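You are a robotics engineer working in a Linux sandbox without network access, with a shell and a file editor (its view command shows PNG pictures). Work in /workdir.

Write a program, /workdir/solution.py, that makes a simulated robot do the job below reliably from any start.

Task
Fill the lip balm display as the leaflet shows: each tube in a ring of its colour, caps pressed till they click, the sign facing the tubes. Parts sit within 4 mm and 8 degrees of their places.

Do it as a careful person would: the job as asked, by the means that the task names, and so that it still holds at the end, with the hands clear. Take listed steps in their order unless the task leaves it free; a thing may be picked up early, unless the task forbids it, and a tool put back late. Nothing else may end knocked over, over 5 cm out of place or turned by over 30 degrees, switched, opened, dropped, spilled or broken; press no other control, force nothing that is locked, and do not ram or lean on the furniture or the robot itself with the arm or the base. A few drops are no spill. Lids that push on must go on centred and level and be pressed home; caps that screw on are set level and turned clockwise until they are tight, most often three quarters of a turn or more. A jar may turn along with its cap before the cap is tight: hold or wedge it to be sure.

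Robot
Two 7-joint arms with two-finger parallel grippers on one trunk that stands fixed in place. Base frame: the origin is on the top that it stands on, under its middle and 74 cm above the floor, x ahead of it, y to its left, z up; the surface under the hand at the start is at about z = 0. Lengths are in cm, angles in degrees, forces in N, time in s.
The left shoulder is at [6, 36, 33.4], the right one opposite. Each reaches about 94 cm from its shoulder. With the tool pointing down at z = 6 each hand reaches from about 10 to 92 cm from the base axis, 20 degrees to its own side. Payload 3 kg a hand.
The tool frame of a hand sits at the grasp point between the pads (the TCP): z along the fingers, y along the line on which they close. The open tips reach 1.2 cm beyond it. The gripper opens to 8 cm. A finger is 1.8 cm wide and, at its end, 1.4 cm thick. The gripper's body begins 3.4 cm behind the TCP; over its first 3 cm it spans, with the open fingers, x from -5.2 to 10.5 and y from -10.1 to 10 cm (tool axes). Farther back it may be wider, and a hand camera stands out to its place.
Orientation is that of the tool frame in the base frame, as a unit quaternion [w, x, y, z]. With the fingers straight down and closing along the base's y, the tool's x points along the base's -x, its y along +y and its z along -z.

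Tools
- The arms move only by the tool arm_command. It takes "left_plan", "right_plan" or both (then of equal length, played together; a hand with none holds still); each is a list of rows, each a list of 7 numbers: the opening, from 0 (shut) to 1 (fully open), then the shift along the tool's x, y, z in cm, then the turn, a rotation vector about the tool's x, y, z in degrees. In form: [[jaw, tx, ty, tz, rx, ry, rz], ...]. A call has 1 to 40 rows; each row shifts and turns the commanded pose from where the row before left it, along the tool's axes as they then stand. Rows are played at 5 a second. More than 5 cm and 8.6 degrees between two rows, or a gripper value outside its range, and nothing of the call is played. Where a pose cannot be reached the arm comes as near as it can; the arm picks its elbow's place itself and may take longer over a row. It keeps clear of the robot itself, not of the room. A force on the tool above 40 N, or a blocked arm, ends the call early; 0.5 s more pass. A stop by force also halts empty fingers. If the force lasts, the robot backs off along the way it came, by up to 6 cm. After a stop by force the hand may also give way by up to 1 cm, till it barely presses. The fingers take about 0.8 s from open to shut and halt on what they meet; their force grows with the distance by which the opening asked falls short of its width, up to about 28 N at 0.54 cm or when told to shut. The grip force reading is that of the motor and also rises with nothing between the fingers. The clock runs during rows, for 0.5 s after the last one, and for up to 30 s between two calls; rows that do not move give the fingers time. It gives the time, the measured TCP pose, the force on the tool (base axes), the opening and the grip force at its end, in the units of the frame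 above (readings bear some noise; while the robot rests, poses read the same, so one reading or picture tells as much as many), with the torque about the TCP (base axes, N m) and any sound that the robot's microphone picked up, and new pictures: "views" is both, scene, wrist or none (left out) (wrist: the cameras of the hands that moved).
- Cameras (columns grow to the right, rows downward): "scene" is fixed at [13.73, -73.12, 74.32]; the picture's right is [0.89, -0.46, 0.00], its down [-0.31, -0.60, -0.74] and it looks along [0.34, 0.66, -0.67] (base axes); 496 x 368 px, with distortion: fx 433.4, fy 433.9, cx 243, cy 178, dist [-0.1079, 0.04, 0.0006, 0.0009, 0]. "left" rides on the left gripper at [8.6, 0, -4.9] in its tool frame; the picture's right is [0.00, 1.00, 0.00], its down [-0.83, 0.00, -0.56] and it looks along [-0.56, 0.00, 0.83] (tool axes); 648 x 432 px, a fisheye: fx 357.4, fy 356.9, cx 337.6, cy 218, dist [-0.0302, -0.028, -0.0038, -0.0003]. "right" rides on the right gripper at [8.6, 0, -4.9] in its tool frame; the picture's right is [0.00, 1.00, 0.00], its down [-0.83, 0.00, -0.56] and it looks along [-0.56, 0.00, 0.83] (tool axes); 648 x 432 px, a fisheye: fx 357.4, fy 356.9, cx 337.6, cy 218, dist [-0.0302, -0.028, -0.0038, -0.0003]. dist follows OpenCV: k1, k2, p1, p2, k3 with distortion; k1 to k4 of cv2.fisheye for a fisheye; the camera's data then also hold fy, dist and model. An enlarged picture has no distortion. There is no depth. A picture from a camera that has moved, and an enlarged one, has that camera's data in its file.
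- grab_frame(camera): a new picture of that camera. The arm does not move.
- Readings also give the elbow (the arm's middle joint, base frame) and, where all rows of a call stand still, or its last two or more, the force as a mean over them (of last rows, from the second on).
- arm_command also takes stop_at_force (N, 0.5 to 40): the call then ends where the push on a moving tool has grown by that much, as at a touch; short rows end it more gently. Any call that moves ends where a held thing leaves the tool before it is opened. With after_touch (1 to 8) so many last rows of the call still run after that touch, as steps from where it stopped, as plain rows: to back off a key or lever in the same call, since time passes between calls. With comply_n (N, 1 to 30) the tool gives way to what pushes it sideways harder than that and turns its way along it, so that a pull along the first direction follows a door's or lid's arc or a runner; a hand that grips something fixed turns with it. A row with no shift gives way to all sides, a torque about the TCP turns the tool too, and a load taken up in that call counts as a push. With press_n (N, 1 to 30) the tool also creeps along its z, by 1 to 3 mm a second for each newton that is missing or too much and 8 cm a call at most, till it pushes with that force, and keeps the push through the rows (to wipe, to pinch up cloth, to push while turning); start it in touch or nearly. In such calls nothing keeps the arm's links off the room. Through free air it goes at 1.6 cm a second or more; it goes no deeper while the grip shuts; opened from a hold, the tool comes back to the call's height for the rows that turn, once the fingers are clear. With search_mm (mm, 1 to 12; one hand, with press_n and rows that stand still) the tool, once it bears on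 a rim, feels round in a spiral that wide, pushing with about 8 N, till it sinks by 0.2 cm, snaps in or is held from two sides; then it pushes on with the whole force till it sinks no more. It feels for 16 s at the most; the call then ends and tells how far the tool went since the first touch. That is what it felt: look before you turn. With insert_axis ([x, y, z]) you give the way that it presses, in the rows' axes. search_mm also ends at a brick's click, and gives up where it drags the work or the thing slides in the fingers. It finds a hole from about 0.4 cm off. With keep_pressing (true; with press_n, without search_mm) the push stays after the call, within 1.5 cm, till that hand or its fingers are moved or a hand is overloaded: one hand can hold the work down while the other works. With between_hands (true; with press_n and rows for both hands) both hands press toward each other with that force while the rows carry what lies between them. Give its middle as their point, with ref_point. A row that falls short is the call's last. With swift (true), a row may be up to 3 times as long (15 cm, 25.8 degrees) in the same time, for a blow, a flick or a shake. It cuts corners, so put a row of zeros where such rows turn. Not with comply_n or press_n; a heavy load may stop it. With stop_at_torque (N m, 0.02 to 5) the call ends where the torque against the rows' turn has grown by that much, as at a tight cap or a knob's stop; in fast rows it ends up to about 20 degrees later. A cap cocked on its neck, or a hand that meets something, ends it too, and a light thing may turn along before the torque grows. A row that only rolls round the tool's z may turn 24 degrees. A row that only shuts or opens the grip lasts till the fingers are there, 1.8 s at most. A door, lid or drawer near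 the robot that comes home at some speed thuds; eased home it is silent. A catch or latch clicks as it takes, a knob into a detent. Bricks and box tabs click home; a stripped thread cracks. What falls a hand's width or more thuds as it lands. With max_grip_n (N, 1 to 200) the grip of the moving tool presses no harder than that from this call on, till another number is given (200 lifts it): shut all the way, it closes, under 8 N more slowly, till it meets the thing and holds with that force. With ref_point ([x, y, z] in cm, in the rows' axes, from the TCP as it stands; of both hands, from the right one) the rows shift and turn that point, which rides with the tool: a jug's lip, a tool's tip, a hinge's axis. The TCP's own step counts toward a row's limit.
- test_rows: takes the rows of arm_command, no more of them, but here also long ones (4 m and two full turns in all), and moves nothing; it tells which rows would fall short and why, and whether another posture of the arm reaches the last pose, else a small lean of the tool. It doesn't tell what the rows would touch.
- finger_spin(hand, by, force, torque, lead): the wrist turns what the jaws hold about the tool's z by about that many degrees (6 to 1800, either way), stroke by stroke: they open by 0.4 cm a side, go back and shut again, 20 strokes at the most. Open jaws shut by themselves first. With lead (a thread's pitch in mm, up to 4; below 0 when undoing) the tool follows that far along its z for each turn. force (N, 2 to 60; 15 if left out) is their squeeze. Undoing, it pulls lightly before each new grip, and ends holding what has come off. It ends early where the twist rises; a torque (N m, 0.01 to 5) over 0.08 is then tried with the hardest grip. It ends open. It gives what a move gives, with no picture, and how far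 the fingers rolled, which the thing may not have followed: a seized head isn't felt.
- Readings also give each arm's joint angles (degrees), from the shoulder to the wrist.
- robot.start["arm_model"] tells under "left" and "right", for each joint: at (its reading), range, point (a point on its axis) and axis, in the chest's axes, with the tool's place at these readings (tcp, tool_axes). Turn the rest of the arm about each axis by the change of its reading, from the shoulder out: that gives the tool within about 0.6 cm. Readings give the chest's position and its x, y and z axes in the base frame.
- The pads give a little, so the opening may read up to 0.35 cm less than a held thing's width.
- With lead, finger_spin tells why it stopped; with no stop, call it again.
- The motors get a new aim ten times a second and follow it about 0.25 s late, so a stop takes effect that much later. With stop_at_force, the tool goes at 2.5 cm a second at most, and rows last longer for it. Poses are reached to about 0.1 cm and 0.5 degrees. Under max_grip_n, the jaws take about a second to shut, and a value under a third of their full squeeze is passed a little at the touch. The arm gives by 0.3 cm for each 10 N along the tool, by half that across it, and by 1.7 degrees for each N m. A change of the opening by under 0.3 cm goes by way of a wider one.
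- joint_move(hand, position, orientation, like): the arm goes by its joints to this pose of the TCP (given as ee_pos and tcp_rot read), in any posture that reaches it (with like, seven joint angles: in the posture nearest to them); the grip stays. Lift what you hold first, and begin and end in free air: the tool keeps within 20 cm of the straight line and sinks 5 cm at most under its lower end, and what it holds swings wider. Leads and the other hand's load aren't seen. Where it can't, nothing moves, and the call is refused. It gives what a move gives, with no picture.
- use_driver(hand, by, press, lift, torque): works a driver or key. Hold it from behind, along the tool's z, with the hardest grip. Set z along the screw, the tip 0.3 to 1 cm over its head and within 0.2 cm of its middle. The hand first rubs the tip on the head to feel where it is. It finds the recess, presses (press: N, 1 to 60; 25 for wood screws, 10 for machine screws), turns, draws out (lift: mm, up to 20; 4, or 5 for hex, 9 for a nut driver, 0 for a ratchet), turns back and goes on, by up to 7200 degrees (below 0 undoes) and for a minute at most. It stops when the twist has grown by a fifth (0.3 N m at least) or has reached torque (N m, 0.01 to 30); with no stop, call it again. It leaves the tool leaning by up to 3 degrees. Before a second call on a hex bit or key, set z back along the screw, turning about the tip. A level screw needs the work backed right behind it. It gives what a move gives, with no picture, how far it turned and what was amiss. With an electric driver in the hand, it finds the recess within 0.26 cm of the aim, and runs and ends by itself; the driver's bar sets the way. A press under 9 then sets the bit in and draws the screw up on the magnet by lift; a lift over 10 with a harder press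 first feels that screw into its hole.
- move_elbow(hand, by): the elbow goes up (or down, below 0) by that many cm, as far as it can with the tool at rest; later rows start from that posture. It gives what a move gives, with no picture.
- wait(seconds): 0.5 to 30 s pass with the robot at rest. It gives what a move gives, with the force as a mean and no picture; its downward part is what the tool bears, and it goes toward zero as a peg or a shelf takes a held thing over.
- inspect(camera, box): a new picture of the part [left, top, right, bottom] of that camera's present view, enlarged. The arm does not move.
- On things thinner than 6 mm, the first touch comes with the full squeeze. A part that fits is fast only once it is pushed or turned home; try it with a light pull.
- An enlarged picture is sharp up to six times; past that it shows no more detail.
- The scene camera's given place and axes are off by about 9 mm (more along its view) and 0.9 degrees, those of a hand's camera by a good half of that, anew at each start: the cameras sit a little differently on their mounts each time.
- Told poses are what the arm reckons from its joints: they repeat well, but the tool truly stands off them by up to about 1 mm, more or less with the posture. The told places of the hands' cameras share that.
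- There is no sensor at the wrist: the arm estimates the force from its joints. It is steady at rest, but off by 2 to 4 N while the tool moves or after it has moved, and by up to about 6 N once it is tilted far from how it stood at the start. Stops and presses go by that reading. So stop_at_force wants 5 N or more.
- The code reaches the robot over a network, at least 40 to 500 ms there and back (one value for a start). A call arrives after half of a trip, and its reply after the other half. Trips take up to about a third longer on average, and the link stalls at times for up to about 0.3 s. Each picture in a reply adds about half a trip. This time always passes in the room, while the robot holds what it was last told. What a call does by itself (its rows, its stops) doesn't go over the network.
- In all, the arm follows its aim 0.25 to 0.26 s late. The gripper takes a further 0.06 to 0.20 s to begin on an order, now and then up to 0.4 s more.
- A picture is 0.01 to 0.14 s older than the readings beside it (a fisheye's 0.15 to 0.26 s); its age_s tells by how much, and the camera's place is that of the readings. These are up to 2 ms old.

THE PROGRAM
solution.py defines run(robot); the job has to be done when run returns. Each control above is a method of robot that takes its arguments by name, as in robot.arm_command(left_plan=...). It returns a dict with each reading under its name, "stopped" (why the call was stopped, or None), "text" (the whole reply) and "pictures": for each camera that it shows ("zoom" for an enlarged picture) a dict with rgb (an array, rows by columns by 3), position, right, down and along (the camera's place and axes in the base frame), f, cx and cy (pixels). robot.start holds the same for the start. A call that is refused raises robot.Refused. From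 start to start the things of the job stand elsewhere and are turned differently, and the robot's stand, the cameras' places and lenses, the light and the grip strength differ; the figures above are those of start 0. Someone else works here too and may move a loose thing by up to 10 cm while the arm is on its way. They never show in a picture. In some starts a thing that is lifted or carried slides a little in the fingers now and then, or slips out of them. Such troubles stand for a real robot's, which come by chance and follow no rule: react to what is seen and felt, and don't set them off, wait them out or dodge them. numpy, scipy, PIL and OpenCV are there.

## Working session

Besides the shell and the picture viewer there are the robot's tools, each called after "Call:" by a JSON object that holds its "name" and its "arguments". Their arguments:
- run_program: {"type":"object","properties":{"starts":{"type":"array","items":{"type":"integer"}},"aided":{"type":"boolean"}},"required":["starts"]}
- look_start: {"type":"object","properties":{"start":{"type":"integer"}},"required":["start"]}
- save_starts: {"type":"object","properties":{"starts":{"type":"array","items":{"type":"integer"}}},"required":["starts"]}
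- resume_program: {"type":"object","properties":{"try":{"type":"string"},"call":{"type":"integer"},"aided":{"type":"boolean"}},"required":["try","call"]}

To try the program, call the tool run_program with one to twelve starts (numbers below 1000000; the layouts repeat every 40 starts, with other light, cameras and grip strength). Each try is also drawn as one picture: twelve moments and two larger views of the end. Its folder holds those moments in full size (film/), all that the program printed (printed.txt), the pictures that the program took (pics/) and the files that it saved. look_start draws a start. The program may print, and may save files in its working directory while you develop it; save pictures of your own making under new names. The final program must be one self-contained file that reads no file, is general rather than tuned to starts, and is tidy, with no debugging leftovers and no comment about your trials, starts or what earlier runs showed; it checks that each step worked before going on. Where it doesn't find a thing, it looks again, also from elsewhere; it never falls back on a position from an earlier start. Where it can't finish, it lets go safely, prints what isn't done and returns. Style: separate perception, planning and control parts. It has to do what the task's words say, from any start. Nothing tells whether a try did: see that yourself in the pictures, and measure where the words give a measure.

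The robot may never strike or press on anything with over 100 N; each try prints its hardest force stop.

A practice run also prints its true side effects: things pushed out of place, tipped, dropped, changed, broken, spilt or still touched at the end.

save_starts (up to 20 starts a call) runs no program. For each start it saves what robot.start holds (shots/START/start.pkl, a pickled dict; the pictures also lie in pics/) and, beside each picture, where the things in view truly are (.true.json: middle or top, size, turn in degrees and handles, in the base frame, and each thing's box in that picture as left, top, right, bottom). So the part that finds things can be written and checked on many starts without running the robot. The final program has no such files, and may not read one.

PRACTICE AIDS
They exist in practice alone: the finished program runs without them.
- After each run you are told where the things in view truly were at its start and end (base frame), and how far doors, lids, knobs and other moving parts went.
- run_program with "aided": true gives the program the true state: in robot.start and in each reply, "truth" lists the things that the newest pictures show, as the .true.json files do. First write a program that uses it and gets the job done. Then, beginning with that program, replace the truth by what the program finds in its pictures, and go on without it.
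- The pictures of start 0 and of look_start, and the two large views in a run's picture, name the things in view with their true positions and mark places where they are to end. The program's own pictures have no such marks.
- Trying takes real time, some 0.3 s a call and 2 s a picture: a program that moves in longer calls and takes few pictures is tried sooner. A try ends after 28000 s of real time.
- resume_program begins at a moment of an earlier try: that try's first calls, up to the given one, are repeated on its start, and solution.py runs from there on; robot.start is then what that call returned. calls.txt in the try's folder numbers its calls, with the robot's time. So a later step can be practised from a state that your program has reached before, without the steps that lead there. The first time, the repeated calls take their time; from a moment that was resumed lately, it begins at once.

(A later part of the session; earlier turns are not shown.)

```bash
cd /workdir/dev && cat src/2_perception.py
```

```text
# =============================================================================
# Perception
# =============================================================================

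COLOURS = ("orange", "purple", "green")


@dataclass
class Camera:
    """What has been learnt about one hand's camera."""
    mount: np.ndarray = field(default_factory=lambda: np.zeros(6))
    table_tint: np.ndarray = None


class View:
    """One picture of a hand camera, and where the hand was."""

    def __init__(self, picture, camera, tool_at, tool_axes, gap):
        self.picture, self.camera = picture, camera
        self.tool_at, self.tool_axes = tool_at, tool_axes
        self.fingers = finger_shapes(tool_at, tool_axes, gap)
        self.focal = np.array([picture["f"], picture.get("fy", picture["f"])])
        self.middle = np.array([picture["cx"], picture["cy"]])
        self.fisheye = picture.get("model") == "fisheye"
        self.size = picture["rgb"].shape[:2]
        left, _, right = np.linalg.svd(np.array([picture[k] for k in ("right", "down", "along")]).T)
        self.told_axes = left @ right
        self.classes = {}
        self.remount()

    def remount(self):
        mount, tool = self.camera.mount, self.tool_axes
        self.eye = self.picture["position"] + tool @ mount[:3]
        self.axes = tool @ turned(mount[3:]) @ tool.T @ self.told_axes

    def project(self, points):
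        q = (points - self.eye) @ self.axes
        if self.fisheye:
            radius = np.hypot(q[..., 0], q[..., 1]) + 1e-9
            angle = np.minimum(np.arctan2(radius, q[..., 2]), 1.3)
            scale = angle * np.polyval([*self.picture["dist"][::-1], 1.0], angle ** 2) / radius
        else:
            scale = 1.0 / np.maximum(q[..., 2], 0.1)
        return q[..., :2] * scale[..., None] * self.focal + self.middle

    @staticmethod
    def read(image, pixels):
        flat = pixels.reshape(-1, 2).astype(np.float32)
        padded = np.pad(flat, ((0, -len(flat) % 1024), (0, 0))).reshape(-1, 1024, 2)
        values = cv2.remap(image, padded, None, cv2.INTER_LINEAR).reshape(-1, *image.shape[2:])
        return values[:len(flat)].reshape(pixels.shape[:-1] + image.shape[2:])

    def sample(self, image, points):
        return self.read(image, self.project(points))

    @cached_property
    def tint(self):
        """Red over green and blue over green, as logarithms: free of shading."""
        log = np.log(cv2.GaussianBlur(self.picture["rgb"].astype(np.float32), (0, 0), 0.8) + 4.0)
        return log[..., ::2] - log[..., 1:2]

    @cached_property
    def tone(self):
        """Tint and brightness together, for finding edges."""
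        log = np.log(cv2.GaussianBlur(self.picture["rgb"].astype(np.float32), (0, 0), 0.8) + 12.0)
        return np.dstack([2.5 * (log[..., ::2] - log[..., 1:2]), log.mean(-1)])

    @cached_property
    def pallor(self):
        """The weakest channel: high on the white block, low on rings and in holes."""
        least = cv2.GaussianBlur(self.picture["rgb"].astype(np.float32), (0, 0), 0.8).min(-1)
        return np.dstack([least / (np.percentile(least, 90) + 1.0)] * 2)

    def shade(self, name):
        """How well each pixel fits a class of colour, from 0 to 1."""
        if name not in self.classes:
            red, blue = np.moveaxis(self.tint - self.camera.table_tint, -1, 0)
            self.classes[name] = SHADES[name](red, blue).astype(np.float32)
        return self.classes[name]

    @cached_property
    def inside(self):
        rows, columns = np.indices(self.size)
        offset = (np.dstack([columns, rows]) - self.middle) / self.focal
        inside = np.linalg.norm(offset, axis=-1) < (0.88 if self.fisheye else np.inf)
        inside[:2] = inside[-2:] = inside[:, :2] = inside[:, -2:] = False
        return inside

    def open_to(self, shapes, margin=0.3):
        """1 where the picture shows neither the hand nor any of these shapes."""
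        mask = self.inside.astype(np.uint8)
        palm = Box(self.tool_at - 6.0 * self.tool_axes[:, 2], self.tool_axes, np.array([2.2, 10.2, 2.7]))
        for shape in [*shapes, *self.fingers, palm]:
            points = shape.skin(max(1.0, shape.span / 8))
            points = points[unit(points - self.eye) @ self.axes[:, 2] > 0.4]
            if len(points) > 2:
                pixels = np.clip(self.project(points), -3000, 3000).astype(np.int32)
                border = 2 * margin * self.focal[0] / max(np.linalg.norm(shape.centre - self.eye), 15.0)
                hull = cv2.convexHull(pixels)
                cv2.fillConvexPoly(mask, hull, 0)
                cv2.polylines(mask, [hull], True, 0, max(1, int(border)))
        return mask.astype(np.float32)

    def sees(self, points, shapes):
        """Which of the points lie in the picture with no shape before them."""
        seen = self.sample(self.inside.astype(np.float32), points) > 0.99
        steps = np.arange(0.3, 12.0, 0.3)[:, None, None]
        rays = points + steps * unit(self.eye - points)
        for shape in [*shapes, *self.fingers]:
            if shape.distance(points[:1])[0] < 40.0:
                seen &= shape.distance(rays).min(0) > 0.03
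        return seen


def paleness(red, blue):
    return (0.85 * blue - 0.53 * red) / 0.305


def warmth(red, blue):
    return red + 0.55 * blue


SHADES = {
    "white": lambda r, b: ramp(paleness(r, b), 0.3, 0.7) * ramp(np.abs(warmth(r, b) + 0.02), 0.14, 0.07),
    "orange": lambda r, b: ramp(r, 0.14, 0.28) * ramp(b, -0.12, -0.26),
    "purple": lambda r, b: ramp(b, 0.34, 0.5),
    "green": lambda r, b: ramp(r, -0.24, -0.44),
    "ring": lambda r, b: np.max([SHADES[colour](r, b) for colour in COLOURS], axis=0),
    "yellow": lambda r, b: ramp(b, -0.2, -0.32) * ramp(np.abs(r - 0.02), 0.2, 0.12),
    "brown": lambda r, b: (ramp(warmth(r, b), 0.04, 0.08) * ramp(warmth(r, b), 0.26, 0.2)
                           * ramp(np.abs(b), 0.28, 0.22)),
    "cream": lambda r, b: ramp(warmth(r, b), -0.015, -0.045) * ramp(b, -0.15, -0.05) * ramp(r, -0.3, -0.2),
    "wood": lambda r, b: (ramp(np.abs(warmth(r, b)), 0.1, 0.06) * ramp(paleness(r, b), 0.5, 0.3)
                          * ramp(b, -0.32, -0.24)),
}


def table_tint(views):
    """The tint of the bare table: the commonest one in the work area."""
    points = lattice(np.arange(14.0, 48.0, 0.5), np.arange(-45.0, 45.0, 0.5), [0.0])
    tints = np.vstack([v.sample(v.tint, points)[v.sample(v.open_to([]), points) > 0.99] for v in views])
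    middle = np.median(tints, axis=0)
    for _ in range(5):
        middle = tints[np.linalg.norm(tints - middle, axis=1) < 0.1].mean(0)
    return middle


def mosaic(views, masks, name, z):
    """Mean fit of a colour over the views at each cell of a level, and their number."""
    plane = Grid.plane(z)
    total, count = np.zeros(Grid.SHAPE), np.zeros(Grid.SHAPE)
    for view, mask in zip(views, masks):
        values = view.sample(np.dstack([view.shade(name) * mask, mask]), plane)
        total += values[..., 0]
        count += values[..., 1]
    return total / np.maximum(count, 0.5), count


# --- Fitting outlines to edges ------------------------------------------------

@dataclass
class Fit:
    values: np.ndarray
    support: float


def nearest_edges(view, image, points, tangents, reach):
    """For outline points: the edge pixel, the normal, px per cm and the contrast."""
    pixels = view.project(points)
    along = unit(view.project(points + 0.01 * tangents) - pixels)
    normal = along[:, ::-1] * [1.0, -1.0]
    scale = view.focal[0] / np.linalg.norm(points - view.eye, axis=1)
    step = np.maximum(reach * scale, 2.5) / 10.0
    across = np.arange(-12, 13)[:, None, None, None] * (normal * step[:, None])
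    beside = np.linspace(-0.06, 0.06, 5)[:, None, None] * (along * scale[:, None])
    profile = view.read(image, pixels + across + beside).mean(1)
    slope = np.linalg.norm(profile[4:] - profile[:-4], axis=-1)
    best = np.argmax(slope[1:-1] * np.exp(-0.5 * (np.arange(-9, 10)[:, None] / 9.0) ** 2), axis=0) + 1
    before, peak, after = (slope[best + k, np.arange(len(points))] for k in (-1, 0, 1))
    shift = np.clip(0.5 * (before - after) / np.minimum(before - 2 * peak + after, -1e-6), -1.0, 1.0)
    contrast = (peak - np.percentile(slope, 20, axis=0)) / np.minimum(4 * step / 3.0, 1.0)
    return pixels + normal * ((best - 10 + shift) * step)[:, None], normal, scale, contrast


def fit_outline(views, outline, start, doubt, blockers, reaches=(0.25, 0.15, 0.08, 0.06), layer="tone"):
    """Move an outline onto the edges that the views show.

    outline(values, view) gives points, tangents and which of them face the view;
    doubt tells how far each value may be from start.
    """
    start = np.asarray(start, float)
    values, support = start.copy(), 0.0
    for reach in reaches:
        found = []
        for view in views:
            points, tangents, facing = outline(values, view)
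            use = facing & view.sees(points, blockers)
            if use.any():
                edges = nearest_edges(view, getattr(view, layer), points[use], tangents[use], reach)
                found.append((view, use, *edges))
        if not found:
            return Fit(values, 0.0)
        trust = np.concatenate([ramp(f[5], 0.02, 0.2) for f in found])
        tolerance = np.concatenate([np.maximum(0.25 * reach, 0.5 / f[4]) for f in found])

        def misses(v):
            return np.concatenate([((view.project(outline(v, view)[0][use]) - edge) * normal).sum(1) / scale
                                   for view, use, edge, normal, scale, _ in found])

        base = misses(values)
        slopes = np.stack([(misses(values + 1e-3 * e) - base) / 1e-3 for e in np.eye(len(values))], 1)
        change = np.zeros(len(values))
        for _ in range(8):
            weight = trust / (1.0 + ((base + slopes @ change) / tolerance) ** 2) / (3 * tolerance) ** 2
            prior = np.diag(1.0 / np.square(doubt))
            change = np.linalg.solve(slopes.T * weight @ slopes + prior,
                                     prior @ (start - values) - slopes.T * weight @ base)
        values = values + change
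        agree = (np.abs(base + slopes @ change) < 2 * tolerance) & (trust > 0.2)
        support = agree.sum() / max(len(agree), 20)
    return Fit(values, support)


def circle(centre, first, second, radius, count):
    c, s, _ = direction(np.arange(count) * 360.0 / count).T[:, :, None]
    return centre + radius * (c * first + s * second), c * second - s * first


def ring_outline(values, view):
    block = Block(values[:3], values[3])
    rims = [circle(centre, *np.eye(3)[:2], RING_RADIUS, 24) for centre in block.place(RINGS)]
    points, tangents = (np.vstack(arrays) for arrays in zip(*rims))
    return points, tangents, np.ones(len(points), bool)


SIDES = {"tube": ((0.1, 4.5, RADIUS["tube"]), (4.8, 5.8, NECK_RADIUS)), "cap": ((0.1, 2.0, RADIUS["cap"]),)}
RIMS = {"tube": ((0.0, RADIUS["tube"], -1), (BODY_LENGTH, NECK_RADIUS, 0), (LENGTH["tube"], BALM_RADIUS, 1)),
        "cap": ((0.0, RADIUS["cap"], -1), (LENGTH["cap"], RADIUS["cap"], 1))}


def part_outline(part, eye):
    offset = eye - part.foot
    height = offset @ part.axis
    toward = unit(offset - height * part.axis + 1e-6)
    distance = max(offset @ toward, 1.0)
    side = np.cross(part.axis, toward)
    pieces = []
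    for (low, high, radius), sense in product(SIDES[part.kind], (-1, 1)):
        graze = radius / distance
        line = (part.foot + spread(low, high, 0.2)[:, None] * part.axis
                + radius * (graze * toward + sense * np.sqrt(1 - graze ** 2) * side))
        pieces.append((line, np.tile(part.axis, (len(line), 1)), np.full(len(line), distance > 2.0)))
    for level, radius, end in RIMS[part.kind]:
        centre = part.foot + level * part.axis
        points, tangents = circle(centre, toward, side, radius, 32)
        face_on = end * (height - level) > 0.5
        near = ((points - centre) @ toward > 0.25 * radius) & (distance > 2.0)
        pieces.append((points, tangents, (near & (radius != BALM_RADIUS)) | face_on))
    return tuple(np.concatenate(arrays) for arrays in zip(*pieces))


def measure_part(views, part, blockers, doubt):
    """Refine a loose or seated part; doubt is for x, y, z, its turn and its lean."""
    def at(values):
        axes = turned(values[3] * UP) @ turned(values[4] * unit(np.cross(UP, part.axis) + [1e-6, 0, 0]))
        return replace(part, centre=values[:3], axis=axes @ part.axis)

    fit = fit_outline(views, lambda values, view: part_outline(at(values), view.eye),
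                      [*part.centre, 0.0, 0.0], doubt, blockers)
    return at(fit.values), fit.support


def shifted_load(load, values):
    """A held thing after a shift in the tool's frame and a turn about the closing line."""
    turn = about_y(values[3])
    return load.moved(turn, values[:3] + PAD_MIDDLE * (UP - turn @ UP))


def held_outline(load, view):
    thing = load.moved(view.tool_axes, view.tool_at)
    return sign_outline(thing, view.eye) if thing.kind == "sign" else part_outline(thing, view.eye)


def measure_load(views, load, doubt):
    """Refine how a thing lies between the pads."""
    fit = fit_outline(views, lambda values, view: held_outline(shifted_load(load, values), view),
                      np.zeros(4), doubt, [])
    return shifted_load(load, fit.values), fit.support


# --- The block ------------------------------------------------------------------

def find_block(views, scene):
    """The block by its pattern of coloured rings on white, or None."""
    masks = [view.open_to(scene.robot) for view in views]
    local = np.moveaxis(np.mgrid[-52:53, -52:53], 0, -1) * Grid.STEP
    maps = {z: [mosaic(views, masks, name, z)[0].astype(np.float32) for name in ("ring", "white")]
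            for z in (BACK_HEIGHT, FRONT_HEIGHT)}
    best = (0.0, None)
    for yaw in np.arange(0.0, 360.0, 4.0):
        uv = local @ about_z(yaw)[:2, :2]
        to_ring = np.linalg.norm(uv[:, :, None] - RINGS[:, :2], axis=-1).min(-1)
        top = (np.abs(uv) < [BLOCK_HALF_LENGTH, BLOCK_HALF_WIDTH]).all(-1)
        score = 0.0
        for z, tier in ((BACK_HEIGHT, uv[..., 1] > BLOCK_STEP), (FRONT_HEIGHT, uv[..., 1] < BLOCK_STEP)):
            for image, where in zip(maps[z], (to_ring < RING_RADIUS, top & (to_ring > 1.6))):
                kernel = (where & tier).astype(np.float32) / where.sum()
                score = score + 0.5 * cv2.filter2D(image, -1, kernel, borderType=cv2.BORDER_CONSTANT)
        if score.max() > best[0]:
            cell = np.unravel_index(score.argmax(), Grid.SHAPE)
            best = (score.max(), Block(np.array([*Grid.point(cell), 0.0]), wrap(yaw)))
    return best[1] if best[0] > 0.55 else None


def measure_block(views, block, blockers, rough=False):
    """The block as the rings' outer edges place it, and how well they agree."""
    reaches = (0.7, 0.5, 0.3, 0.2, 0.1, 0.06) if rough else (0.3, 0.2, 0.1, 0.06)
    fit = fit_outline(views, ring_outline, [*block.origin, block.yaw], [1.0, 1.0, 0.1, 5.0],
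                      blockers, reaches, "pallor")
    return Block(fit.values[:3], fit.values[3]), fit.support


def ring_colours(views, block):
    colours = []
    for centre in block.place(RINGS):
        points = circle(centre, *np.eye(3)[:2], 0.9 * RING_RADIUS, 24)[0]
        colours.append(max(COLOURS, key=lambda c: sum(v.sample(v.shade(c), points).sum() for v in views)))
    return colours


def calibrate(camera, views, block):
    """Find how the camera sits on its hand from views of the rings. Gives the block."""
    def outline(values, view):
        camera.mount = values[4:]
        view.remount()
        return ring_outline(values, view)

    fit = fit_outline(views, outline, [*block.origin, block.yaw, *camera.mount],
                      [1.0, 1.0, 0.1, 5.0] + [0.5] * 3 + [1.0] * 3, [],
                      (1.1, 1.0, 0.7, 0.5, 0.3, 0.2, 0.1, 0.06), "pallor")
    camera.mount = fit.values[4:]
    return Block(fit.values[:3], fit.values[3]), fit.support


# --- The sign -------------------------------------------------------------------

def sign_outline(sign, eye):
    """The sign's edges that show from eye, and the rim of its flower."""
    local_eye = (eye - sign.centre) @ sign.axes
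    pieces = []
    for k, first, second in product(range(3), (-1, 1), (-1, 1)):
        i, j = (k + 1) % 3, (k + 2) % 3
        line = np.zeros((5 if k == 1 else 30, 3))
        line[:, k] = np.linspace(-1.0, 1.0, len(line)) * (0.5 if k == 1 else 0.95)
        line[:, i], line[:, j] = first, second
        shown = first * local_eye[i] > SIGN_HALF[i] or second * local_eye[j] > SIGN_HALF[j]
        pieces.append((line * SIGN_HALF, np.tile(np.eye(3)[k], (len(line), 1)), np.full(len(line), shown)))
    flower = circle(np.array([0.0, -SIGN_HALF[1], FLOWER_HEIGHT]), *np.eye(3)[::2], FLOWER_RADIUS, 32)
    pieces.append((*flower, np.full(32, unit(local_eye)[1] < -0.2)))
    points, tangents, facing = (np.concatenate(arrays) for arrays in zip(*pieces))
    return sign.centre + points @ sign.axes.T, tangents @ sign.axes.T, facing


def find_sign(views, scene):
    """The standing sign by its orange flower on a cream face, or None."""
    known = scene.robot + scene.block.shapes() + scene.fitted()
    masks = [view.open_to(scene.robot) for view in views]
    level = TRAY_FLOOR + SIGN_HALF[2]
    plane = Grid.plane(level + FLOWER_HEIGHT)
    orange = np.max([cv2.blur(v.sample(v.shade("orange") * v.open_to(known), plane), (3, 3)) for v in views], 0)
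    seeds = plane[::2, ::2][orange[::2, ::2] > 0.5] - FLOWER_HEIGHT * UP
    petals = circle(FLOWER_HEIGHT * UP, *np.eye(3)[::2], 0.75 * FLOWER_RADIUS, 12)[0]
    halo = circle(FLOWER_HEIGHT * UP, *np.eye(3)[::2], 1.5 * FLOWER_RADIUS, 12)[0]
    face = lattice([-6.5, -5.5, 5.5, 6.5], [0.0], np.arange(-2.0, 5.6, 1.5))
    face = np.vstack([face, lattice(np.arange(-5.0, 5.1, 2.0), [0.0], [1.0, 5.2])])
    beside = np.vstack([lattice([-7.6, 7.6], [0.0], np.arange(-2.0, 5.6, 1.5)),
                        lattice(np.arange(-6.0, 6.1, 2.0), [0.0], [7.0])])
    terms = (("orange", petals, 0.4), ("orange", halo, -0.4), ("cream", face, 0.6), ("cream", beside, -0.4))

    def score(centres, yaw):
        axes, total, count = about_z(yaw), 0.0, 0.3
        for view, mask in zip(views, masks):
            weight = ramp(unit(centres - view.eye) @ axes[:, 1], 0.1, 0.3)
            weight = weight * view.sample(mask, centres[:, None] + petals @ axes.T).mean(1)
            if weight.any():
                for name, local, gain in terms:
                    shown, fits = (view.sample(image, centres[:, None] + (local - [0, SIGN_HALF[1], 0]) @ axes.T)
                                   for image in (mask, view.shade(name)))
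                    total = total + gain * weight * (shown * fits).sum(1) / (shown.sum(1) + 1.0)
                count = count + weight
        return total / count + np.zeros(len(centres))

    def best_of(centres, yaws):
        scores = np.array([score(centres, yaw) for yaw in yaws])
        k, n = np.unravel_index(scores.argmax(), scores.shape)
        return scores[k, n], centres[n], yaws[k]

    if not len(seeds):
        return None
    _, centre, yaw = best_of(seeds, np.arange(0.0, 360.0, 10.0))
    steps = np.arange(-0.6, 0.61, 0.15)
    quality, centre, yaw = best_of(centre + lattice(steps, steps, [0.0]), yaw + np.arange(-10.0, 10.1, 1.0))
    return measure_sign(views, Sign(centre, about_z(yaw)), known)[0] if quality > 0.4 else None


def measure_sign(views, sign, blockers):
    def at(values):
        return Sign(values[:3], about_z(values[3]))

    fit = fit_outline(views, lambda values, view: sign_outline(at(values), view.eye), [*sign.centre, sign.yaw],
                      [0.3, 0.3, 0.05, 2.0], blockers + [sign.holder()])
    return at(fit.values), fit.support


# --- Trays, leaflet and clutter ---------------------------------------------------

def largest_patch(mask):
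    labels, count = ndimage.label(mask)
    return labels == np.argmax(np.bincount(labels.ravel())[1:]) + 1 if count else mask


def find_trays(views, scene):
    masks = [view.open_to(scene.large()) for view in views]
    trays = []
    for name in ("yellow", "brown"):
        fits = (mosaic(views, masks, name, TRAY_RIM)[0] > 0.5).astype(np.uint8)
        patch = largest_patch(cv2.morphologyEx(fits, cv2.MORPH_OPEN, Grid.disc(0.8)))
        if patch.sum() * Grid.STEP ** 2 > 100.0:
            centre, size, angle = cv2.minAreaRect(Grid.point(np.argwhere(patch)).astype(np.float32))
            trays.append(Box(np.array([*centre, 0.0]), about_z(angle), np.array([*size, 2 * TRAY_FLOOR]) / 2))
    return trays


def find_leaflet(views, scene):
    """The leaning leaflet, from the straight line where its white face meets the table."""
    masks = [view.open_to(scene.large()) for view in views]
    white, count = mosaic(views, masks, "white", 0.0)
    white = cv2.morphologyEx(((white > 0.5) & (count > 0.5)).astype(np.uint8), cv2.MORPH_OPEN, Grid.disc(0.6))
    bare = (mosaic(views, masks, "wood", 0.0)[0] > 0.5).astype(np.float32)
    behind = cv2.blur(white.astype(np.float32), (1, 16), anchor=(0, 0))
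    before = cv2.blur(bare, (1, 6), anchor=(0, 5))
    border = (white[1:] > white[:-1]) & (behind[1:] > 0.7) & (before[:-1] > 0.5)
    points = Grid.point(np.argwhere(border) + [0.5, 0.0])
    if len(points) < 40:
        return None
    lines = [(yaw, points @ direction(yaw)[:2]) for yaw in np.arange(-20.0, 20.1, 0.5)]
    votes = [(np.abs(depth[:, None] - depth) < 0.3) for _, depth in lines]
    k = int(np.argmax([v.sum(1).max() for v in votes]))
    yaw, depth = lines[k]
    on_line = votes[k][votes[k].sum(1).argmax()]
    if on_line.sum() < 40:
        return None
    axes = about_z(yaw)
    across = spread(Grid.LOW[1], Grid.HIGH[1], Grid.STEP)
    strip = np.stack([np.full_like(across, depth[on_line].mean() + 0.8), across, 0 * across], 1) @ axes.T
    stretch = ndimage.binary_closing((white > 0)[Grid.cell(strip)] | (count < 0.5)[Grid.cell(strip)], np.ones(12))
    labels = ndimage.label(stretch)[0]
    votes = labels[np.clip(np.searchsorted(across, points[on_line] @ axes[:2, 1]), 0, len(across) - 1)]
    ends = across[labels == np.bincount(votes[votes > 0], minlength=2).argmax()][[0, -1]]
    foot = axes @ [depth[on_line].mean(), ends.mean(), 0.0]
    half = np.array([7.0, np.ptp(ends) / 2 + 0.5, LEAFLET_LENGTH / 2])
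    axes = axes @ about_y(LEAFLET_LEAN)
    return Box(foot + axes @ (half * [1, 0, 1]), axes, half)


def find_clutter(views, scene):
    """Cells where no view shows the bare table or a tray's floor behind."""
    masks = [view.open_to(scene.large() + scene.fitted() + [p.shape for p in scene.loose], 0.2) for view in views]
    footprints, below = [], True
    for z in Clutter.LEVELS:
        plane = Grid.plane(z - 0.3)
        bare, count = np.zeros(Grid.SHAPE), np.zeros(Grid.SHAPE)
        for view, mask in zip(views, masks):
            ground = np.minimum(view.shade("wood") + view.shade("yellow") + view.shade("brown"), 1.0)
            values = view.sample(np.dstack([ground * mask, mask]), plane)
            bare += values[..., 0]
            count += values[..., 1]
        taken = ((count > 1.5) & (bare < 0.25 * count) & below).astype(np.uint8)
        below = cv2.morphologyEx(taken, cv2.MORPH_OPEN, Grid.disc(0.1 + 0.25 * z)) > 0
        footprints.append(below)
    return Clutter(footprints)


# --- Tubes and caps -----------------------------------------------------------------

def silhouette_score(views, masks, kind, colour, centres, axes):
    """How well parts at these places stand out from their ground, from 0 to 1."""
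    radius, margin = RADIUS[kind], 0.22
    half = (BODY_LENGTH if kind == "tube" else LENGTH[kind]) / 2
    bodies = centres + axes * (half - LENGTH[kind] / 2)
    arc = np.radians([-60.0, -20.0, 20.0, 60.0])
    stations = np.linspace(-0.75, 0.75, 6 if kind == "tube" else 3)
    total, count = np.zeros(len(centres)), np.zeros(len(centres))
    for view, mask in zip(views, masks):
        sight = unit(view.eye - bodies)
        facing = (sight * axes).sum(1, keepdims=True)
        toward = unit(sight - facing * axes + 1e-6)
        frame = np.stack([toward, np.cross(axes, toward), np.sign(facing) * axes], 1)
        pattern = [(0.0, side, t, 0.0) for side in (-1, 1) for t in stations]
        pattern += [(-end * np.cos(a), np.sin(a), end, 1.0) for end in (-1, 1) for a in arc]
        pattern = np.array(pattern)
        layers = np.dstack([view.shade(colour), mask])
        inner, outer = (view.sample(layers, bodies[:, None] + (pattern[:, :3] * np.stack(
            [np.full(len(pattern), radius + m)] * 2 + [half + m * pattern[:, 3]], 1)) @ frame)
                        for m in (-margin, margin))
        weight = inner[..., 1] * outer[..., 1]
        contrast = inner[..., 0] - outer[..., 0]
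        if kind == "tube":
            weight = weight * ramp(np.abs(facing), 0.99, 0.9)
            weight[(pattern[:, 2] * np.sign(facing) == 1.0)] = 0.0
            necks = centres[:, None] + axes[:, None] * np.array([1.9, 2.2, 2.5])[:, None]
            neck = view.sample(view.shade("white"), necks + 0.6 * toward[:, None]).max(1, keepdims=True)
            contrast = 0.8 * contrast + 0.2 * neck
        total += (weight * contrast).sum(1) / len(pattern)
        count += weight.sum(1) / len(pattern)
    return total / (count + 0.15)


def settle(views, masks, part, fixed_height):
    """The pose near this one whose silhouette fits best."""
    lying = not part.upright
    free = [True, True, not fixed_height, lying, lying and not fixed_height]
    stencil = lattice(*([-1.0, 0.0, 1.0] if f else [0.0] for f in free))
    turn = 20.0 / LENGTH[part.kind]
    values = np.array([*part.centre, heading(part.axis), angle_between(part.axis, UP)])
    for size in (1.0, 1.0, 1.0, 0.5, 0.5, 0.25):
        trials = values + size * stencil * [0.15, 0.15, 0.15, turn, turn]
        scores = silhouette_score(views, masks, part.kind, part.colour, trials[:, :3], direction(*trials[:, 3:].T))
        values = trials[np.argmax(scores - 1e-3 * np.abs(stencil).sum(1))]
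    return replace(part, centre=values[:3], axis=direction(*values[3:]), score=float(scores.max()))


def find_parts(views, scene, near=None, within=np.inf):
    """All loose tubes and caps, standing or lying, that the views show."""
    known = scene.large() + scene.fitted()
    masks = [view.open_to(known) for view in views]
    plane = Grid.plane(0.0)
    area = np.min([shape.distance(plane + UP) for shape in known], axis=0) > 0.5
    if near is not None:
        area &= np.linalg.norm(plane[..., :2] - near[:2], axis=-1) < within
    trials = []
    for colour in ("white", *COLOURS):
        kind = "cap" if colour == "white" else "tube"
        fits = mosaic(views, masks, colour, 1.1)[0].astype(np.float32)
        core, ground = (cv2.GaussianBlur(fits, (0, 0), sigma / Grid.STEP) for sigma in (0.3, 1.4))
        seeds = plane[area & (core > 0.5) & (core - ground > 0.2)]
        seeds[:, 2] = scene.floor(seeds)
        turns = np.arange(0.0, 360.0 if kind == "tube" else 180.0, 15.0)
        poses = [(UP, LENGTH[kind] / 2, seeds)]
        poses += [(direction(turn), RADIUS[kind], seeds[(np.array(Grid.cell(seeds)) % 2 == 0).all(0)])
                  for turn in turns]
        for axis, height, feet in poses:
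            if len(feet):
                centres = feet + height * UP
                scores = silhouette_score(views, masks, kind, colour, centres, np.tile(axis, (len(feet), 1)))
                trials += [Part(kind, colour, c, axis, s) for c, s in zip(centres, scores) if s > 0.22]
    parts = []
    while trials:
        first = max(trials, key=lambda p: p.score)
        group = [p for p in trials if p.colour == first.colour and first.shape.distance(p.centre) < 0.6]
        trials = [p for p in trials if p not in group]
        rivals = [max(kin, key=lambda p: p.score)
                  for kin in ([p for p in group if p.upright == up] for up in (True, False)) if kin]
        part = max((settle(views, masks, p, len(views) < 3) for p in rivals),
                   key=lambda p: p.score + 0.04 * p.upright)
        if part.score > 0.3 and all(other.shape.distance(part.shape.skin(0.5)).min() > -0.3 for other in parts):
            parts.append(part)
    return parts
```

```bash
cd /workdir/dev && cat src/3_planning.py
```

```text
# =============================================================================
# Planning
# =============================================================================

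LENS = np.array([8.6, 0.0, -4.9])
SIGHT = np.array([-0.56, 0.0, 0.83])
SIGN_GRIP = 1.6
TIGHT, ROOMY = 0.25, 1.3
OVER_PARTS = 7.5
WRIST_RADIUS = 6.5
HOVER = 8.0
RELEASE_SLACK = 0.6


class Arm:
    """Kinematics of one arm, from the robot's own description of it."""

    def __init__(self, name, model, chest):
        self.name = name
        self.zero, self.limits = np.array(model["at"]), np.array(model["range"])
        self.points, self.axes = np.array(model["point"]) + chest, unit(np.array(model["axis"]))
        self.tcp, self.tool = np.array(model["tcp"]) + chest, np.array(model["tool_axes"]).T
        self.shoulder = self.points[0]
        self.sense = np.sign(self.axes[0, 2])
        self.posture_at = lru_cache(maxsize=None)(self.solve)

    def column(self):
        x, y, z = self.shoulder
        return [Rod(np.array([x, y, z / 2]), UP, 8.0, z / 2), Rod(self.shoulder, UP, 10.0, 7.0)]

    def forward(self, joints):
        turns = turned(self.axes * (joints - self.zero)[:, None])
        axes, shift, points, directions = np.eye(3), np.zeros(3), [], []
        for turn, point, axis in zip(turns, self.points, self.axes):
            points.append(axes @ point + shift)
            directions.append(axes @ axis)
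            axes = axes @ turn
            shift = points[-1] - axes @ point
        return axes @ self.tcp + shift, axes @ self.tool, np.array(points), np.array(directions)

    def polar(self, pose):
        """Radius and azimuth of the wrist about the arm's base, and the yaw from that azimuth."""
        offset = pose.at - 21.0 * pose.axes[:, 2] - self.shoulder
        azimuth = heading(offset)
        return np.hypot(*offset[:2]), azimuth, wrap(pose.yaw - azimuth, 45.0 * self.sense)

    def guess(self, pose):
        """A quick price for the wrist's twist and stretch; infinite where plainly out of reach."""
        radius, _, twist = self.polar(pose)
        twist = abs(twist - 45.0 * self.sense)
        if not 26.0 < radius < 81.0 or twist > 175.0:
            return np.inf
        return (twist / 200.0) ** 2 + 0.5 * ramp(radius, 34.0, 26.0) + 0.5 * ramp(radius, 70.0, 81.0)

    def solve(self, x, y, z, yaw, pitch):
        pose = Pose(np.array([x, y, z], float), yaw, pitch)
        if not np.isfinite(self.guess(pose)):
            return None
        _, azimuth, twist = self.polar(pose)
        joints = np.array([self.sense * azimuth, 10.0, 0.0, 110.0, 0.0, 60.0, -self.sense * twist])
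        low, high = self.limits.T + [[2.0], [-2.0]]
        low[3] = 42.0
        stiffness = np.array([1.0, 1.0, 0.3, 1.0, 1.0, 1.0, 1.0])
        worst = np.inf
        for _ in range(25):
            at, axes, points, directions = self.forward(joints)
            miss = np.r_[pose.at - at, 20.0 * Rotation.from_matrix(pose.axes @ axes.T).as_rotvec()]
            size = np.linalg.norm(miss)
            if size < 0.1:
                return joints
            if abs(size - worst) < 0.02 * size:
                break
            worst = size
            slopes = np.vstack([np.cross(directions, at - points).T, 20.0 * directions.T]) * stiffness
            step = np.degrees(stiffness * (slopes.T @ np.linalg.solve(slopes @ slopes.T + np.eye(6), miss)))
            joints = np.clip(joints + step * min(1.0, 30.0 / np.abs(step).max()), low, high)
        return None

    def posture(self, pose):
        return self.posture_at(*np.rint(pose.at), round(wrap(pose.yaw)), round(pose.pitch))

    def strain(self, joints):
        """Grows as joints come near their ends or the arm near its full stretch."""
        margins = np.minimum(joints - self.limits[:, 0], self.limits[:, 1] - joints)
        return float(ramp(margins, 30.0, 5.0).sum() + ramp(joints[3], 70.0, 45.0) + abs(joints[2]) / 60.0)

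    def wrist_points(self, joints):
        """Middles of balls of WRIST_RADIUS that cover the wrist and the end of the forearm."""
        at, axes, points, directions = self.forward(joints)
        forearm = np.linspace(points[3], points[4], 6)[3:]
        return np.vstack([forearm + 5.0 * directions[5], forearm - 5.0 * directions[5],
                          at - np.array([[20.0], [25.0]]) * axes[:, 2]])

    def sweep(self, start, goal):
        """Poses from start to goal on a way that bends round the arm's base."""
        ends = np.array([[*self.polar(p), p.pitch, p.at[2]] for p in (start, goal)])
        change = ends[1] - ends[0]
        count = max(norms(goal.at - start.at) / 3.3, np.hypot(change[1] + change[2], change[3]) / 8.0)
        poses = []
        for radius, azimuth, twist, pitch, z in np.linspace(*ends, int(count) + 2)[1:]:
            pose = Pose(self.shoulder + radius * direction(azimuth), azimuth + twist, pitch)
            poses.append(pose.shifted(21.0 * pose.axes[:, 2]).at_height(z))
        return poses


def robot_shapes(arms):
    """The arms' columns, and the stand between them."""
    stand = [Rod(2.5 * UP, UP, 5.5, 2.5), Rod(35.0 * UP, UP, 3.0, 35.0),
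             Box(np.array([1.5, 0.0, 6.0]), np.eye(3), np.array([7.5, 3.0, 6.0]))]
    return stand + [shape for arm in arms for shape in arm.column()]


@lru_cache(maxsize=None)
def finger_points(gap):
    points = []
    for z in spread(-3.4, 1.2, 0.46):
        half = np.array([np.interp(z, [-2.4, 0.0], [1.1, 0.9]), np.interp(z, [-2.4, 0.0], [1.3, 0.7]), 0.0])
        ring = Box(np.array([0.0, gap / 2 + half[1], z]), np.eye(3), half + [0, 0, 1e-3]).skin(0.45)
        ring = ring[ring[:, 2] > z]
        edge = (np.abs(ring[:, :2] - [0.0, gap / 2 + half[1]]) > half[:2] - 1e-6).any(1)
        points.append(ring if z > 1.1 else ring[edge])
    points = np.vstack(points)
    return np.vstack([points, points * [1, -1, 1]])


@lru_cache(maxsize=None)
def body_points():
    """The hand behind its fingers: palm, side box, camera and its stalk, last link."""
    boxes = (((-2.1, -10.2, -7.0), (2.1, 10.2, -3.4)), ((-3.2, -10.2, -11.0), (3.2, 10.2, -7.0)),
             ((-5.2, -1.9, -8.4), (-2.1, 1.9, -4.2)), ((7.2, -2.4, -8.6), (9.6, 2.4, -4.7)),
             ((9.6, -2.4, -8.6), (11.0, 2.4, -5.8)), ((3.0, -1.5, -10.5), (7.2, 1.5, -7.2)))
    shapes = [Box((np.add(a, b)) / 2, np.eye(3), np.subtract(b, a) / 2) for a, b in boxes]
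    shapes.append(Rod(np.array([0.0, 0.0, -16.0]), UP, 5.0, 5.0))
    points = [shape.skin(0.7 if shape.centre[2] > -7.5 else 1.2) for shape in shapes]
    points = np.vstack(points)
    return points[np.min([shape.distance(points) for shape in shapes], axis=0) > -1e-3]


def crowding(rooms):
    """The price of having so little room; infinite where it is too little."""
    return np.where(rooms >= TIGHT, 2.0 * ramp(rooms, ROOMY, TIGHT), np.inf)


class Cloud:
    """Points that ride with the tool, in bunches for quick tests of many poses."""

    def __init__(self, points):
        cells = np.unique(np.floor(points / 2.4), axis=0, return_inverse=True)[1].ravel()
        bunches = [points[cells == k] for k in range(cells.max() + 1)]
        size = max(len(bunch) for bunch in bunches)
        self.points = np.array([np.resize(bunch, (size, 3)) for bunch in bunches])
        self.middles = (self.points.max(1) + self.points.min(1)) / 2
        self.radii = norms(self.points - self.middles[:, None]).max(1)

    def distances(self, poses, shapes, limit):
        """For each pose the distance to the nearest shape, or limit if that is less."""
        at, axes = np.array([p.at for p in poses]), np.array([p.axes for p in poses])
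        middles = at[:, None] + self.middles @ axes.transpose(0, 2, 1)
        best = np.full(len(poses), float(limit))
        for shape in shapes:
            if norms(at - shape.centre).min() < shape.span + 22.0:
                rough = shape.distance(middles)
                best = np.minimum(best, (rough + self.radii).min(1))
                k, bunch = np.nonzero((rough - self.radii < best[:, None]) & (best[:, None] > 0.0))
                if len(k):
                    points = at[k, None] + self.points[bunch] @ axes[k].transpose(0, 2, 1)
                    np.minimum.at(best, k, shape.distance(points).min(1))
        return best


@lru_cache(maxsize=None)
def hand_clouds(gap):
    return Cloud(finger_points(gap)), Cloud(body_points())


def in_hand(thing, at, axes):
    return thing.moved(axes.T, -axes.T @ at)


def holding_pose(load, centre, yaw, lean=0.0):
    """The tool pose that has the load's middle at centre, its axis leaning by lean."""
    axis = FINGERS_DOWN @ load.axis
    pose = Pose(centre, yaw, wrap(lean - np.degrees(np.arctan2(axis[0], axis[2]))))
    return pose.shifted(-pose.axes @ load.centre)


def lowest(shape):
    return float(shape.skin(1.0)[:, 2].min())


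def squared(thing, pose):
    """The thing in the tool's frame once the pads have closed on it and squared it."""
    load = in_hand(thing, pose.at, pose.axes)
    if load.kind == "sign":
        return load
    keep = np.array([0, 1, 0]) if abs(load.axis[1]) > 0.8 else np.array([1, 0, 1])
    return replace(load, centre=load.centre * [1, 0, 1], axis=unit(load.axis * keep))


def width_across(load):
    """The width along the closing line of a thing that is given in the tool's frame."""
    if load.kind == "sign":
        return 2 * SIGN_HALF[1]
    along = min(abs(load.axis[1]), 1.0)
    return LENGTH[load.kind] * along + 2 * RADIUS[load.kind] * np.sqrt(1.0 - along ** 2)


@dataclass(eq=False)
class Grasp:
    arm: Arm
    thing: object
    pose: Pose
    gap: float
    cost: float

    @property
    def load(self):
        return squared(self.thing, self.pose)


@dataclass(eq=False)
class Transfer:
    """A grasp, and the tool's pose when it lets go: in the seat, or on a free spot."""
    grasp: Grasp
    goal: Pose
    cost: float
    seats: bool


class Planner:
    """Chooses grasps, places and ways that are in reach and touch nothing."""

    def __init__(self, arms, scene):
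        self.arms, self.scene = arms, scene

    def rooms(self, poses, gap, obstacles, held=None, limit=ROOMY):
        """For each pose the room round the hand; below 0 where it comes too near the floor."""
        fingers, body = hand_clouds(round(gap, 1))
        floors = [Box(-UP * 50.0, np.eye(3), np.array([500.0, 500.0, 50.0]))] + self.scene.trays
        rooms = np.minimum(fingers.distances(poses, obstacles, limit),
                           body.distances(poses, obstacles + ([held] if held else []), limit))
        grounded = (fingers.distances(poses, floors, 0.2) < 0.1) | (body.distances(poses, floors, 0.4) < 0.3)
        return np.where(grounded, -1.0, rooms)

    def effort(self, arm, poses):
        """How hard these poses are for the arm, or None where one is out of its reach."""
        others = [s for s in self.scene.large() if norms(s.centre[:2] - arm.shoulder[:2]) > 1.0]
        effort = 0.0
        for pose in poses:
            joints = arm.posture(pose)
            if joints is None:
                return None
            wrist = arm.wrist_points(joints)
            if min(wrist[:, 2].min() - 3.0, *(s.distance(wrist).min() for s in others)) < WRIST_RADIUS:
                return None
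            effort = max(effort, arm.strain(joints))
        return effort

    def best_in_reach(self, arm, poses, costs, count=2):
        """(cost, index) of the cheapest few poses that the arm reaches, also hovering over them."""
        found = []
        guesses = costs + np.array([arm.guess(pose) for pose in poses])
        for k in np.argsort(guesses):
            if len(found) == count or not np.isfinite(guesses[k]):
                break
            effort = self.effort(arm, [poses[k], poses[k].shifted(HOVER * UP)])
            if effort is not None:
                found.append((guesses[k] + effort, k))
        return found

    @staticmethod
    def hidden_shares(poses, target, shapes):
        """For each pose, how much of a small target other things hide from the camera."""
        eyes = np.array([pose.at + pose.axes @ LENS for pose in poses])[:, None, None]
        points = (target + np.vstack([np.eye(3), -np.eye(3)]) * 0.8)[:, None]
        rays = points + np.linspace(0.05, 0.9, 24)[:, None] * (eyes - points)
        hidden = np.zeros(rays.shape[:2], bool)
        for shape in shapes:
            if shape.distance(target) < 10.0:
                hidden |= shape.distance(rays).min(-1) < 0.0
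        return hidden.mean(1)

    # --- Grasps ---

    @staticmethod
    def styles(thing):
        """Ways to hold a thing: the price of their awkwardness, and their poses."""
        def around(pad, yaw, pitch):
            pose = Pose(pad, yaw, pitch)
            return pose.shifted(-PAD_MIDDLE * pose.axes[:, 2])

        def reach_below(pitch):
            return 0.9 * (np.cos(np.radians(pitch)) + abs(np.sin(np.radians(pitch))))

        def all_round(pad, off, pitch):
            return [around(pad + off * direction(yaw), yaw, pitch) for yaw in np.arange(0.0, 360.0, 10.0)]

        if thing.kind == "sign":
            pad = thing.centre + (SIGN_HALF[2] - SIGN_GRIP) * thing.axis
            for yaw, pitch in product((0.0, 180.0), (0.0, 10.0, -10.0, 20.0, -20.0)):
                yield abs(pitch) / 10.0, lambda a=(pad, thing.yaw + yaw, pitch): [around(*a)]
        elif abs(thing.axis[2]) > 0.9:
            heights = (3.9, 4.35, 2.9) if thing.kind == "tube" else (1.4, 2.0)
            pitches = (0.0, 10.0, -10.0, 20.0, -20.0, 30.0, -30.0, -35.0, 40.0, -40.0, 50.0, 55.0)
            for pitch, k, off in product(pitches, range(len(heights)), (0.0, 0.35, -0.35)):
                height = max(heights[k], reach_below(pitch) + 0.3) - LENGTH[thing.kind] / 2
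                price = 0.6 * k + 8.0 * abs(off) + abs(pitch - (0.0 if thing.upright else 45.0)) / 15.0
                yield price, lambda a=(thing.centre + height * UP, off, pitch): all_round(*a)
        else:
            skews = [0.0, 15.0, -15.0, 30.0, -30.0] + ([90.0, 75.0, 105.0] if thing.kind == "cap" else [])
            stations = (0.3, -0.7) if thing.kind == "tube" else (0.2,)
            pitches = (0.0, 15.0, -15.0, 25.0, -25.0, -33.0, -37.0, 35.0, 45.0, 50.0)
            floor = lowest(thing.shape)
            for skew, side, pitch, station in product(skews, (0.0, 180.0), pitches, stations):
                endwise = abs(skew) > 45.0
                pad = thing.centre + (0.0 if endwise else station) * thing.axis
                pad = pad + max(0.0, floor + reach_below(pitch) + 0.2 - pad[2]) * UP
                righting = 0.0 if endwise else pitch if side == 0.0 else -pitch
                price = (min(abs(skew), abs(skew - 90.0)) / 15.0 + endwise + 0.3 * (station < 0)
                         + (abs(righting - 45.0) / 15.0 if righting > 30.0 else 2.5 + abs(pitch) / 30.0))
                yield price, lambda a=(pad, heading(thing.axis) + side + skew, pitch): [around(*a)]

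    def grasps(self, thing, poses, price, arms):
        """The best few of these poses for each arm that touch nothing else and are in reach."""
        arms = [arm for arm in arms if any(np.isfinite(arm.guess(pose)) for pose in poses)]
        if not arms:
            return []
        obstacles = self.scene.obstacles(but=thing)
        gaps = width_across(in_hand(thing, poses[0].at, poses[0].axes)) + np.array([1.6, 0.8])
        costs = np.array([crowding(self.rooms(poses, gap, obstacles, thing.shape)) for gap in gaps]) + [[0.0], [0.5]]
        cost = price + costs.min(0)
        if thing.kind != "sign" and np.isfinite(cost).any():
            raised = [pose.shifted(3.0 * UP) for pose in poses]
            cost += 2.0 * self.hidden_shares(raised, thing.centre + 0.5 * UP, self.scene.solids(but=thing))
        return [Grasp(arm, thing, poses[k], gaps[costs[:, k].argmin()], total)
                for arm in arms for total, k in self.best_in_reach(arm, poses, cost)]

    # --- Places ---

    def seatings(self, arm, load, seat, ring):
        """(cost, pose) for the tool with the load in its seat, the best first."""
        if load.kind == "sign":
            yaws, obstacles = [seat.yaw + 180.0 * (load.axes[0, 0] > 0)], self.scene.obstacles(self.scene.sign)
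        else:
            yaws, obstacles = self.scene.block.yaw + np.arange(0.0, 360.0, 10.0), self.scene.obstacles(ring=ring)
        poses = [holding_pose(load, seat.centre, yaw) for yaw in yaws]
        costs = crowding(self.rooms(poses, width_across(load) + RELEASE_SLACK, obstacles))
        if load.kind != "sign":
            costs += 3.0 * self.hidden_shares([pose.shifted(4.0 * UP) for pose in poses],
                                              seat.foot + (HOLE_DEPTH + 0.85) * UP,
                                              self.scene.large() + self.scene.fitted(ring))
        return [(cost, poses[k]) for cost, k in sorted(self.best_in_reach(arm, poses, costs))]

    def free_spots(self, thing):
        """Open places on the bare table that both arms reach, the best first."""
        spots = lattice(np.arange(18.0, 55.0, 2.0), np.arange(-30.0, 31.0, 2.0), [1.0])
        obstacles = self.scene.obstacles(but=thing) + self.scene.trays
        room = np.min([shape.distance(spots) for shape in obstacles], axis=0)
        tall = np.min([shape.distance(spots + 6.0 * UP) for shape in obstacles], axis=0)
        radii = np.array([norms(spots[:, :2] - arm.shoulder[:2]) for arm in self.arms])
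        awkward = (ramp(radii, 36.0, 28.0) + ramp(radii, 66.0, 76.0)).sum(0)
        away = norms(spots - thing.centre)
        merit = np.minimum(room, 6.0) + 0.5 * np.minimum(tall, 12.0) - 4.0 * awkward - 0.03 * away
        chosen = []
        for k in np.argsort(-merit):
            if len(chosen) < 8 and room[k] > 2.0 and all(norms(spots[k] - c) > 4.0 for c in chosen):
                chosen.append(spots[k])
        return [spot * [1, 1, 0] for spot in chosen]

    def set_down(self, arm, load, thing):
        """A pose that stands the load up on a free spot, else one that lays it there."""
        obstacles = self.scene.obstacles(but=thing)
        level = holding_pose(load, np.zeros(3), 0.0).pitch
        if abs(load.axis[1]) > 0.8:
            leans = [-level]
        else:
            leans = [-np.sign(level) * a for a in ((0.0, 4.0) if load.kind == "tube" else (0.0, 6.0, 12.0, 18.0))]
            leans += sorted((90.0, -90.0, 70.0, -70.0), key=lambda a: abs(wrap(level + a)) - abs(a))
        spots, cargo = self.free_spots(thing), Cloud(load.shape.skin(0.7))
        for lean in leans:
            model = holding_pose(load, np.zeros(3), 0.0, lean)
            model = model.shifted(-lowest(load.moved(model.axes, model.at).shape) * UP)
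            if not -45.0 < model.pitch < 56.0 or self.rooms([model.shifted([-99.0, 0.0, 0.0])], 3.0, [])[0] < 0:
                continue
            for spot in spots:
                poses = [Pose(spot + about_z(yaw) @ model.at, yaw, model.pitch) for yaw in np.arange(0.0, 360.0, 20.0)]
                rooms = np.minimum(self.rooms(poses, 3.2, obstacles, limit=2.0), cargo.distances(poses, obstacles, 2.0))
                for _, k in sorted(self.best_in_reach(arm, poses, crowding(rooms - 0.5))):
                    return poses[k]
        return None

    def transfers(self, things, seat, ring, refused):
        """Ways to get one of the things into the seat, or else to a better spot, the best first."""
        styles = sorted(((price, thing, poses) for thing in things for price, poses in self.styles(thing)),
                        key=lambda style: style[0])
        seatings = {}

        def straight(price, thing, poses):
            if not (thing.kind == "sign" or thing.upright and price < 2.2):
                return []
            poses = poses()
            load = squared(thing, poses[0])
            key = tuple(np.round([*load.centre, *load.axis, poses[0].yaw], 1))
            if key not in seatings:
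                seatings[key] = {arm: self.seatings(arm, load, seat, ring) for arm in self.arms}
            able = [arm for arm in self.arms if seatings[key][arm]]
            return [Transfer(grasp, goal, grasp.cost + cost, True) for grasp in self.grasps(thing, poses, price, able)
                    for cost, goal in seatings[key][grasp.arm][:1]]

        def by_a_free_spot(price, thing, poses):
            grasps = sorted(self.grasps(thing, poses(), price, self.arms), key=lambda grasp: grasp.cost)
            goals = [self.set_down(grasp.arm, grasp.load, thing) for grasp in grasps]
            return [Transfer(grasp, goal, grasp.cost, False) for grasp, goal in zip(grasps, goals) if goal]

        for way in (straight,) if seat.kind == "sign" else (straight, by_a_free_spot):
            found, enough = [], np.inf
            for style in styles:
                if style[0] > enough:
                    break
                found += [transfer for transfer in way(*style) if not refused(transfer)]
                if found:
                    enough = min(enough, style[0] + min(1.0, min(t.grasp.cost for t in found) - style[0]) - 0.2)
            if found:
                return sorted(found, key=lambda transfer: transfer.cost)
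        return []

    # --- Ways ---

    def route(self, arm, start, goal, gap, load=None, carried=None):
        """Legs from start to goal: up, across at the least safe height, and down."""
        obstacles = self.scene.obstacles(but=carried)
        clouds = [*hand_clouds(round(gap, 1))] + ([Cloud(load.shape.skin(0.7))] if load else [])
        short = norms((goal.at - start.at)[:2]) < 8.0 and abs(wrap(goal.yaw - start.yaw)) < 12.0
        obstacles.append(Box(-UP * 50.0, np.eye(3), np.array([500.0, 500.0, 49.0 + (3.0 if short else OVER_PARTS)])))
        for height in np.arange(min(start.at[2], goal.at[2]), 40.0, 1.5):
            first, last = (pose.at_height(max(height, pose.at[2])) for pose in (start, goal))
            across = arm.sweep(first, last)
            if all(cloud.distances(across, obstacles, 1.1).min() > 1.0 for cloud in clouds):
                return [[first], across, [goal]]
        return None

    def lookout(self, grasp):
        """A pose above a grasp from which the camera looks steeply down on the thing."""
        lean = 0.0 if grasp.thing.kind == "sign" else ramp(grasp.pose.pitch, 25.0, 0.0)
        poses = [grasp.pose.shifted(rise * UP + lean * back * direction(grasp.pose.yaw))
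                 for back, rise in product((5.0, 2.5, 0.0), (7.0, 9.0, 12.0))]
        for pose, room in zip(poses, self.rooms(poses, grasp.gap, self.scene.obstacles())):
            if room >= ROOMY and self.effort(grasp.arm, [pose]) is not None:
                return pose
        return grasp.pose.shifted(HOVER * UP)

    @staticmethod
    def aimed(target, yaw, pitch, distance):
        """The tool pose whose camera looks at target from that distance."""
        pose = Pose(target, yaw, pitch)
        return pose.shifted(-pose.axes @ (LENS + distance * SIGHT))

    def viewpoints(self, arm, target, distances, count):
        """Poses that look at target from ways as different as the arm allows, in order of twist."""
        poses = [self.aimed(target, *way) for way in product(np.arange(0.0, 360.0, 20.0), (0.0, 20.0), distances)]
        rooms = self.rooms(poses, 8.0, self.scene.obstacles(), limit=2.5)
        rated = [(self.effort(arm, [pose]), pose) for pose, room in zip(poses, rooms) if room > 2.0]
        rated = sorted((r for r in rated if r[0] is not None), key=lambda r: r[0])
        poses = [pose for k, (effort, pose) in enumerate(rated) if effort < 0.8 or k < 2 * count]
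        chosen = poses[:1]
        while len(chosen) < min(count, len(poses)):
            chosen.append(max(poses, key=lambda p: min(
                np.linalg.norm(p.axes - c.axes) + 0.02 * norms(p.at - c.at) for c in chosen)))
        return sorted(chosen, key=lambda pose: arm.polar(pose)[2])
```

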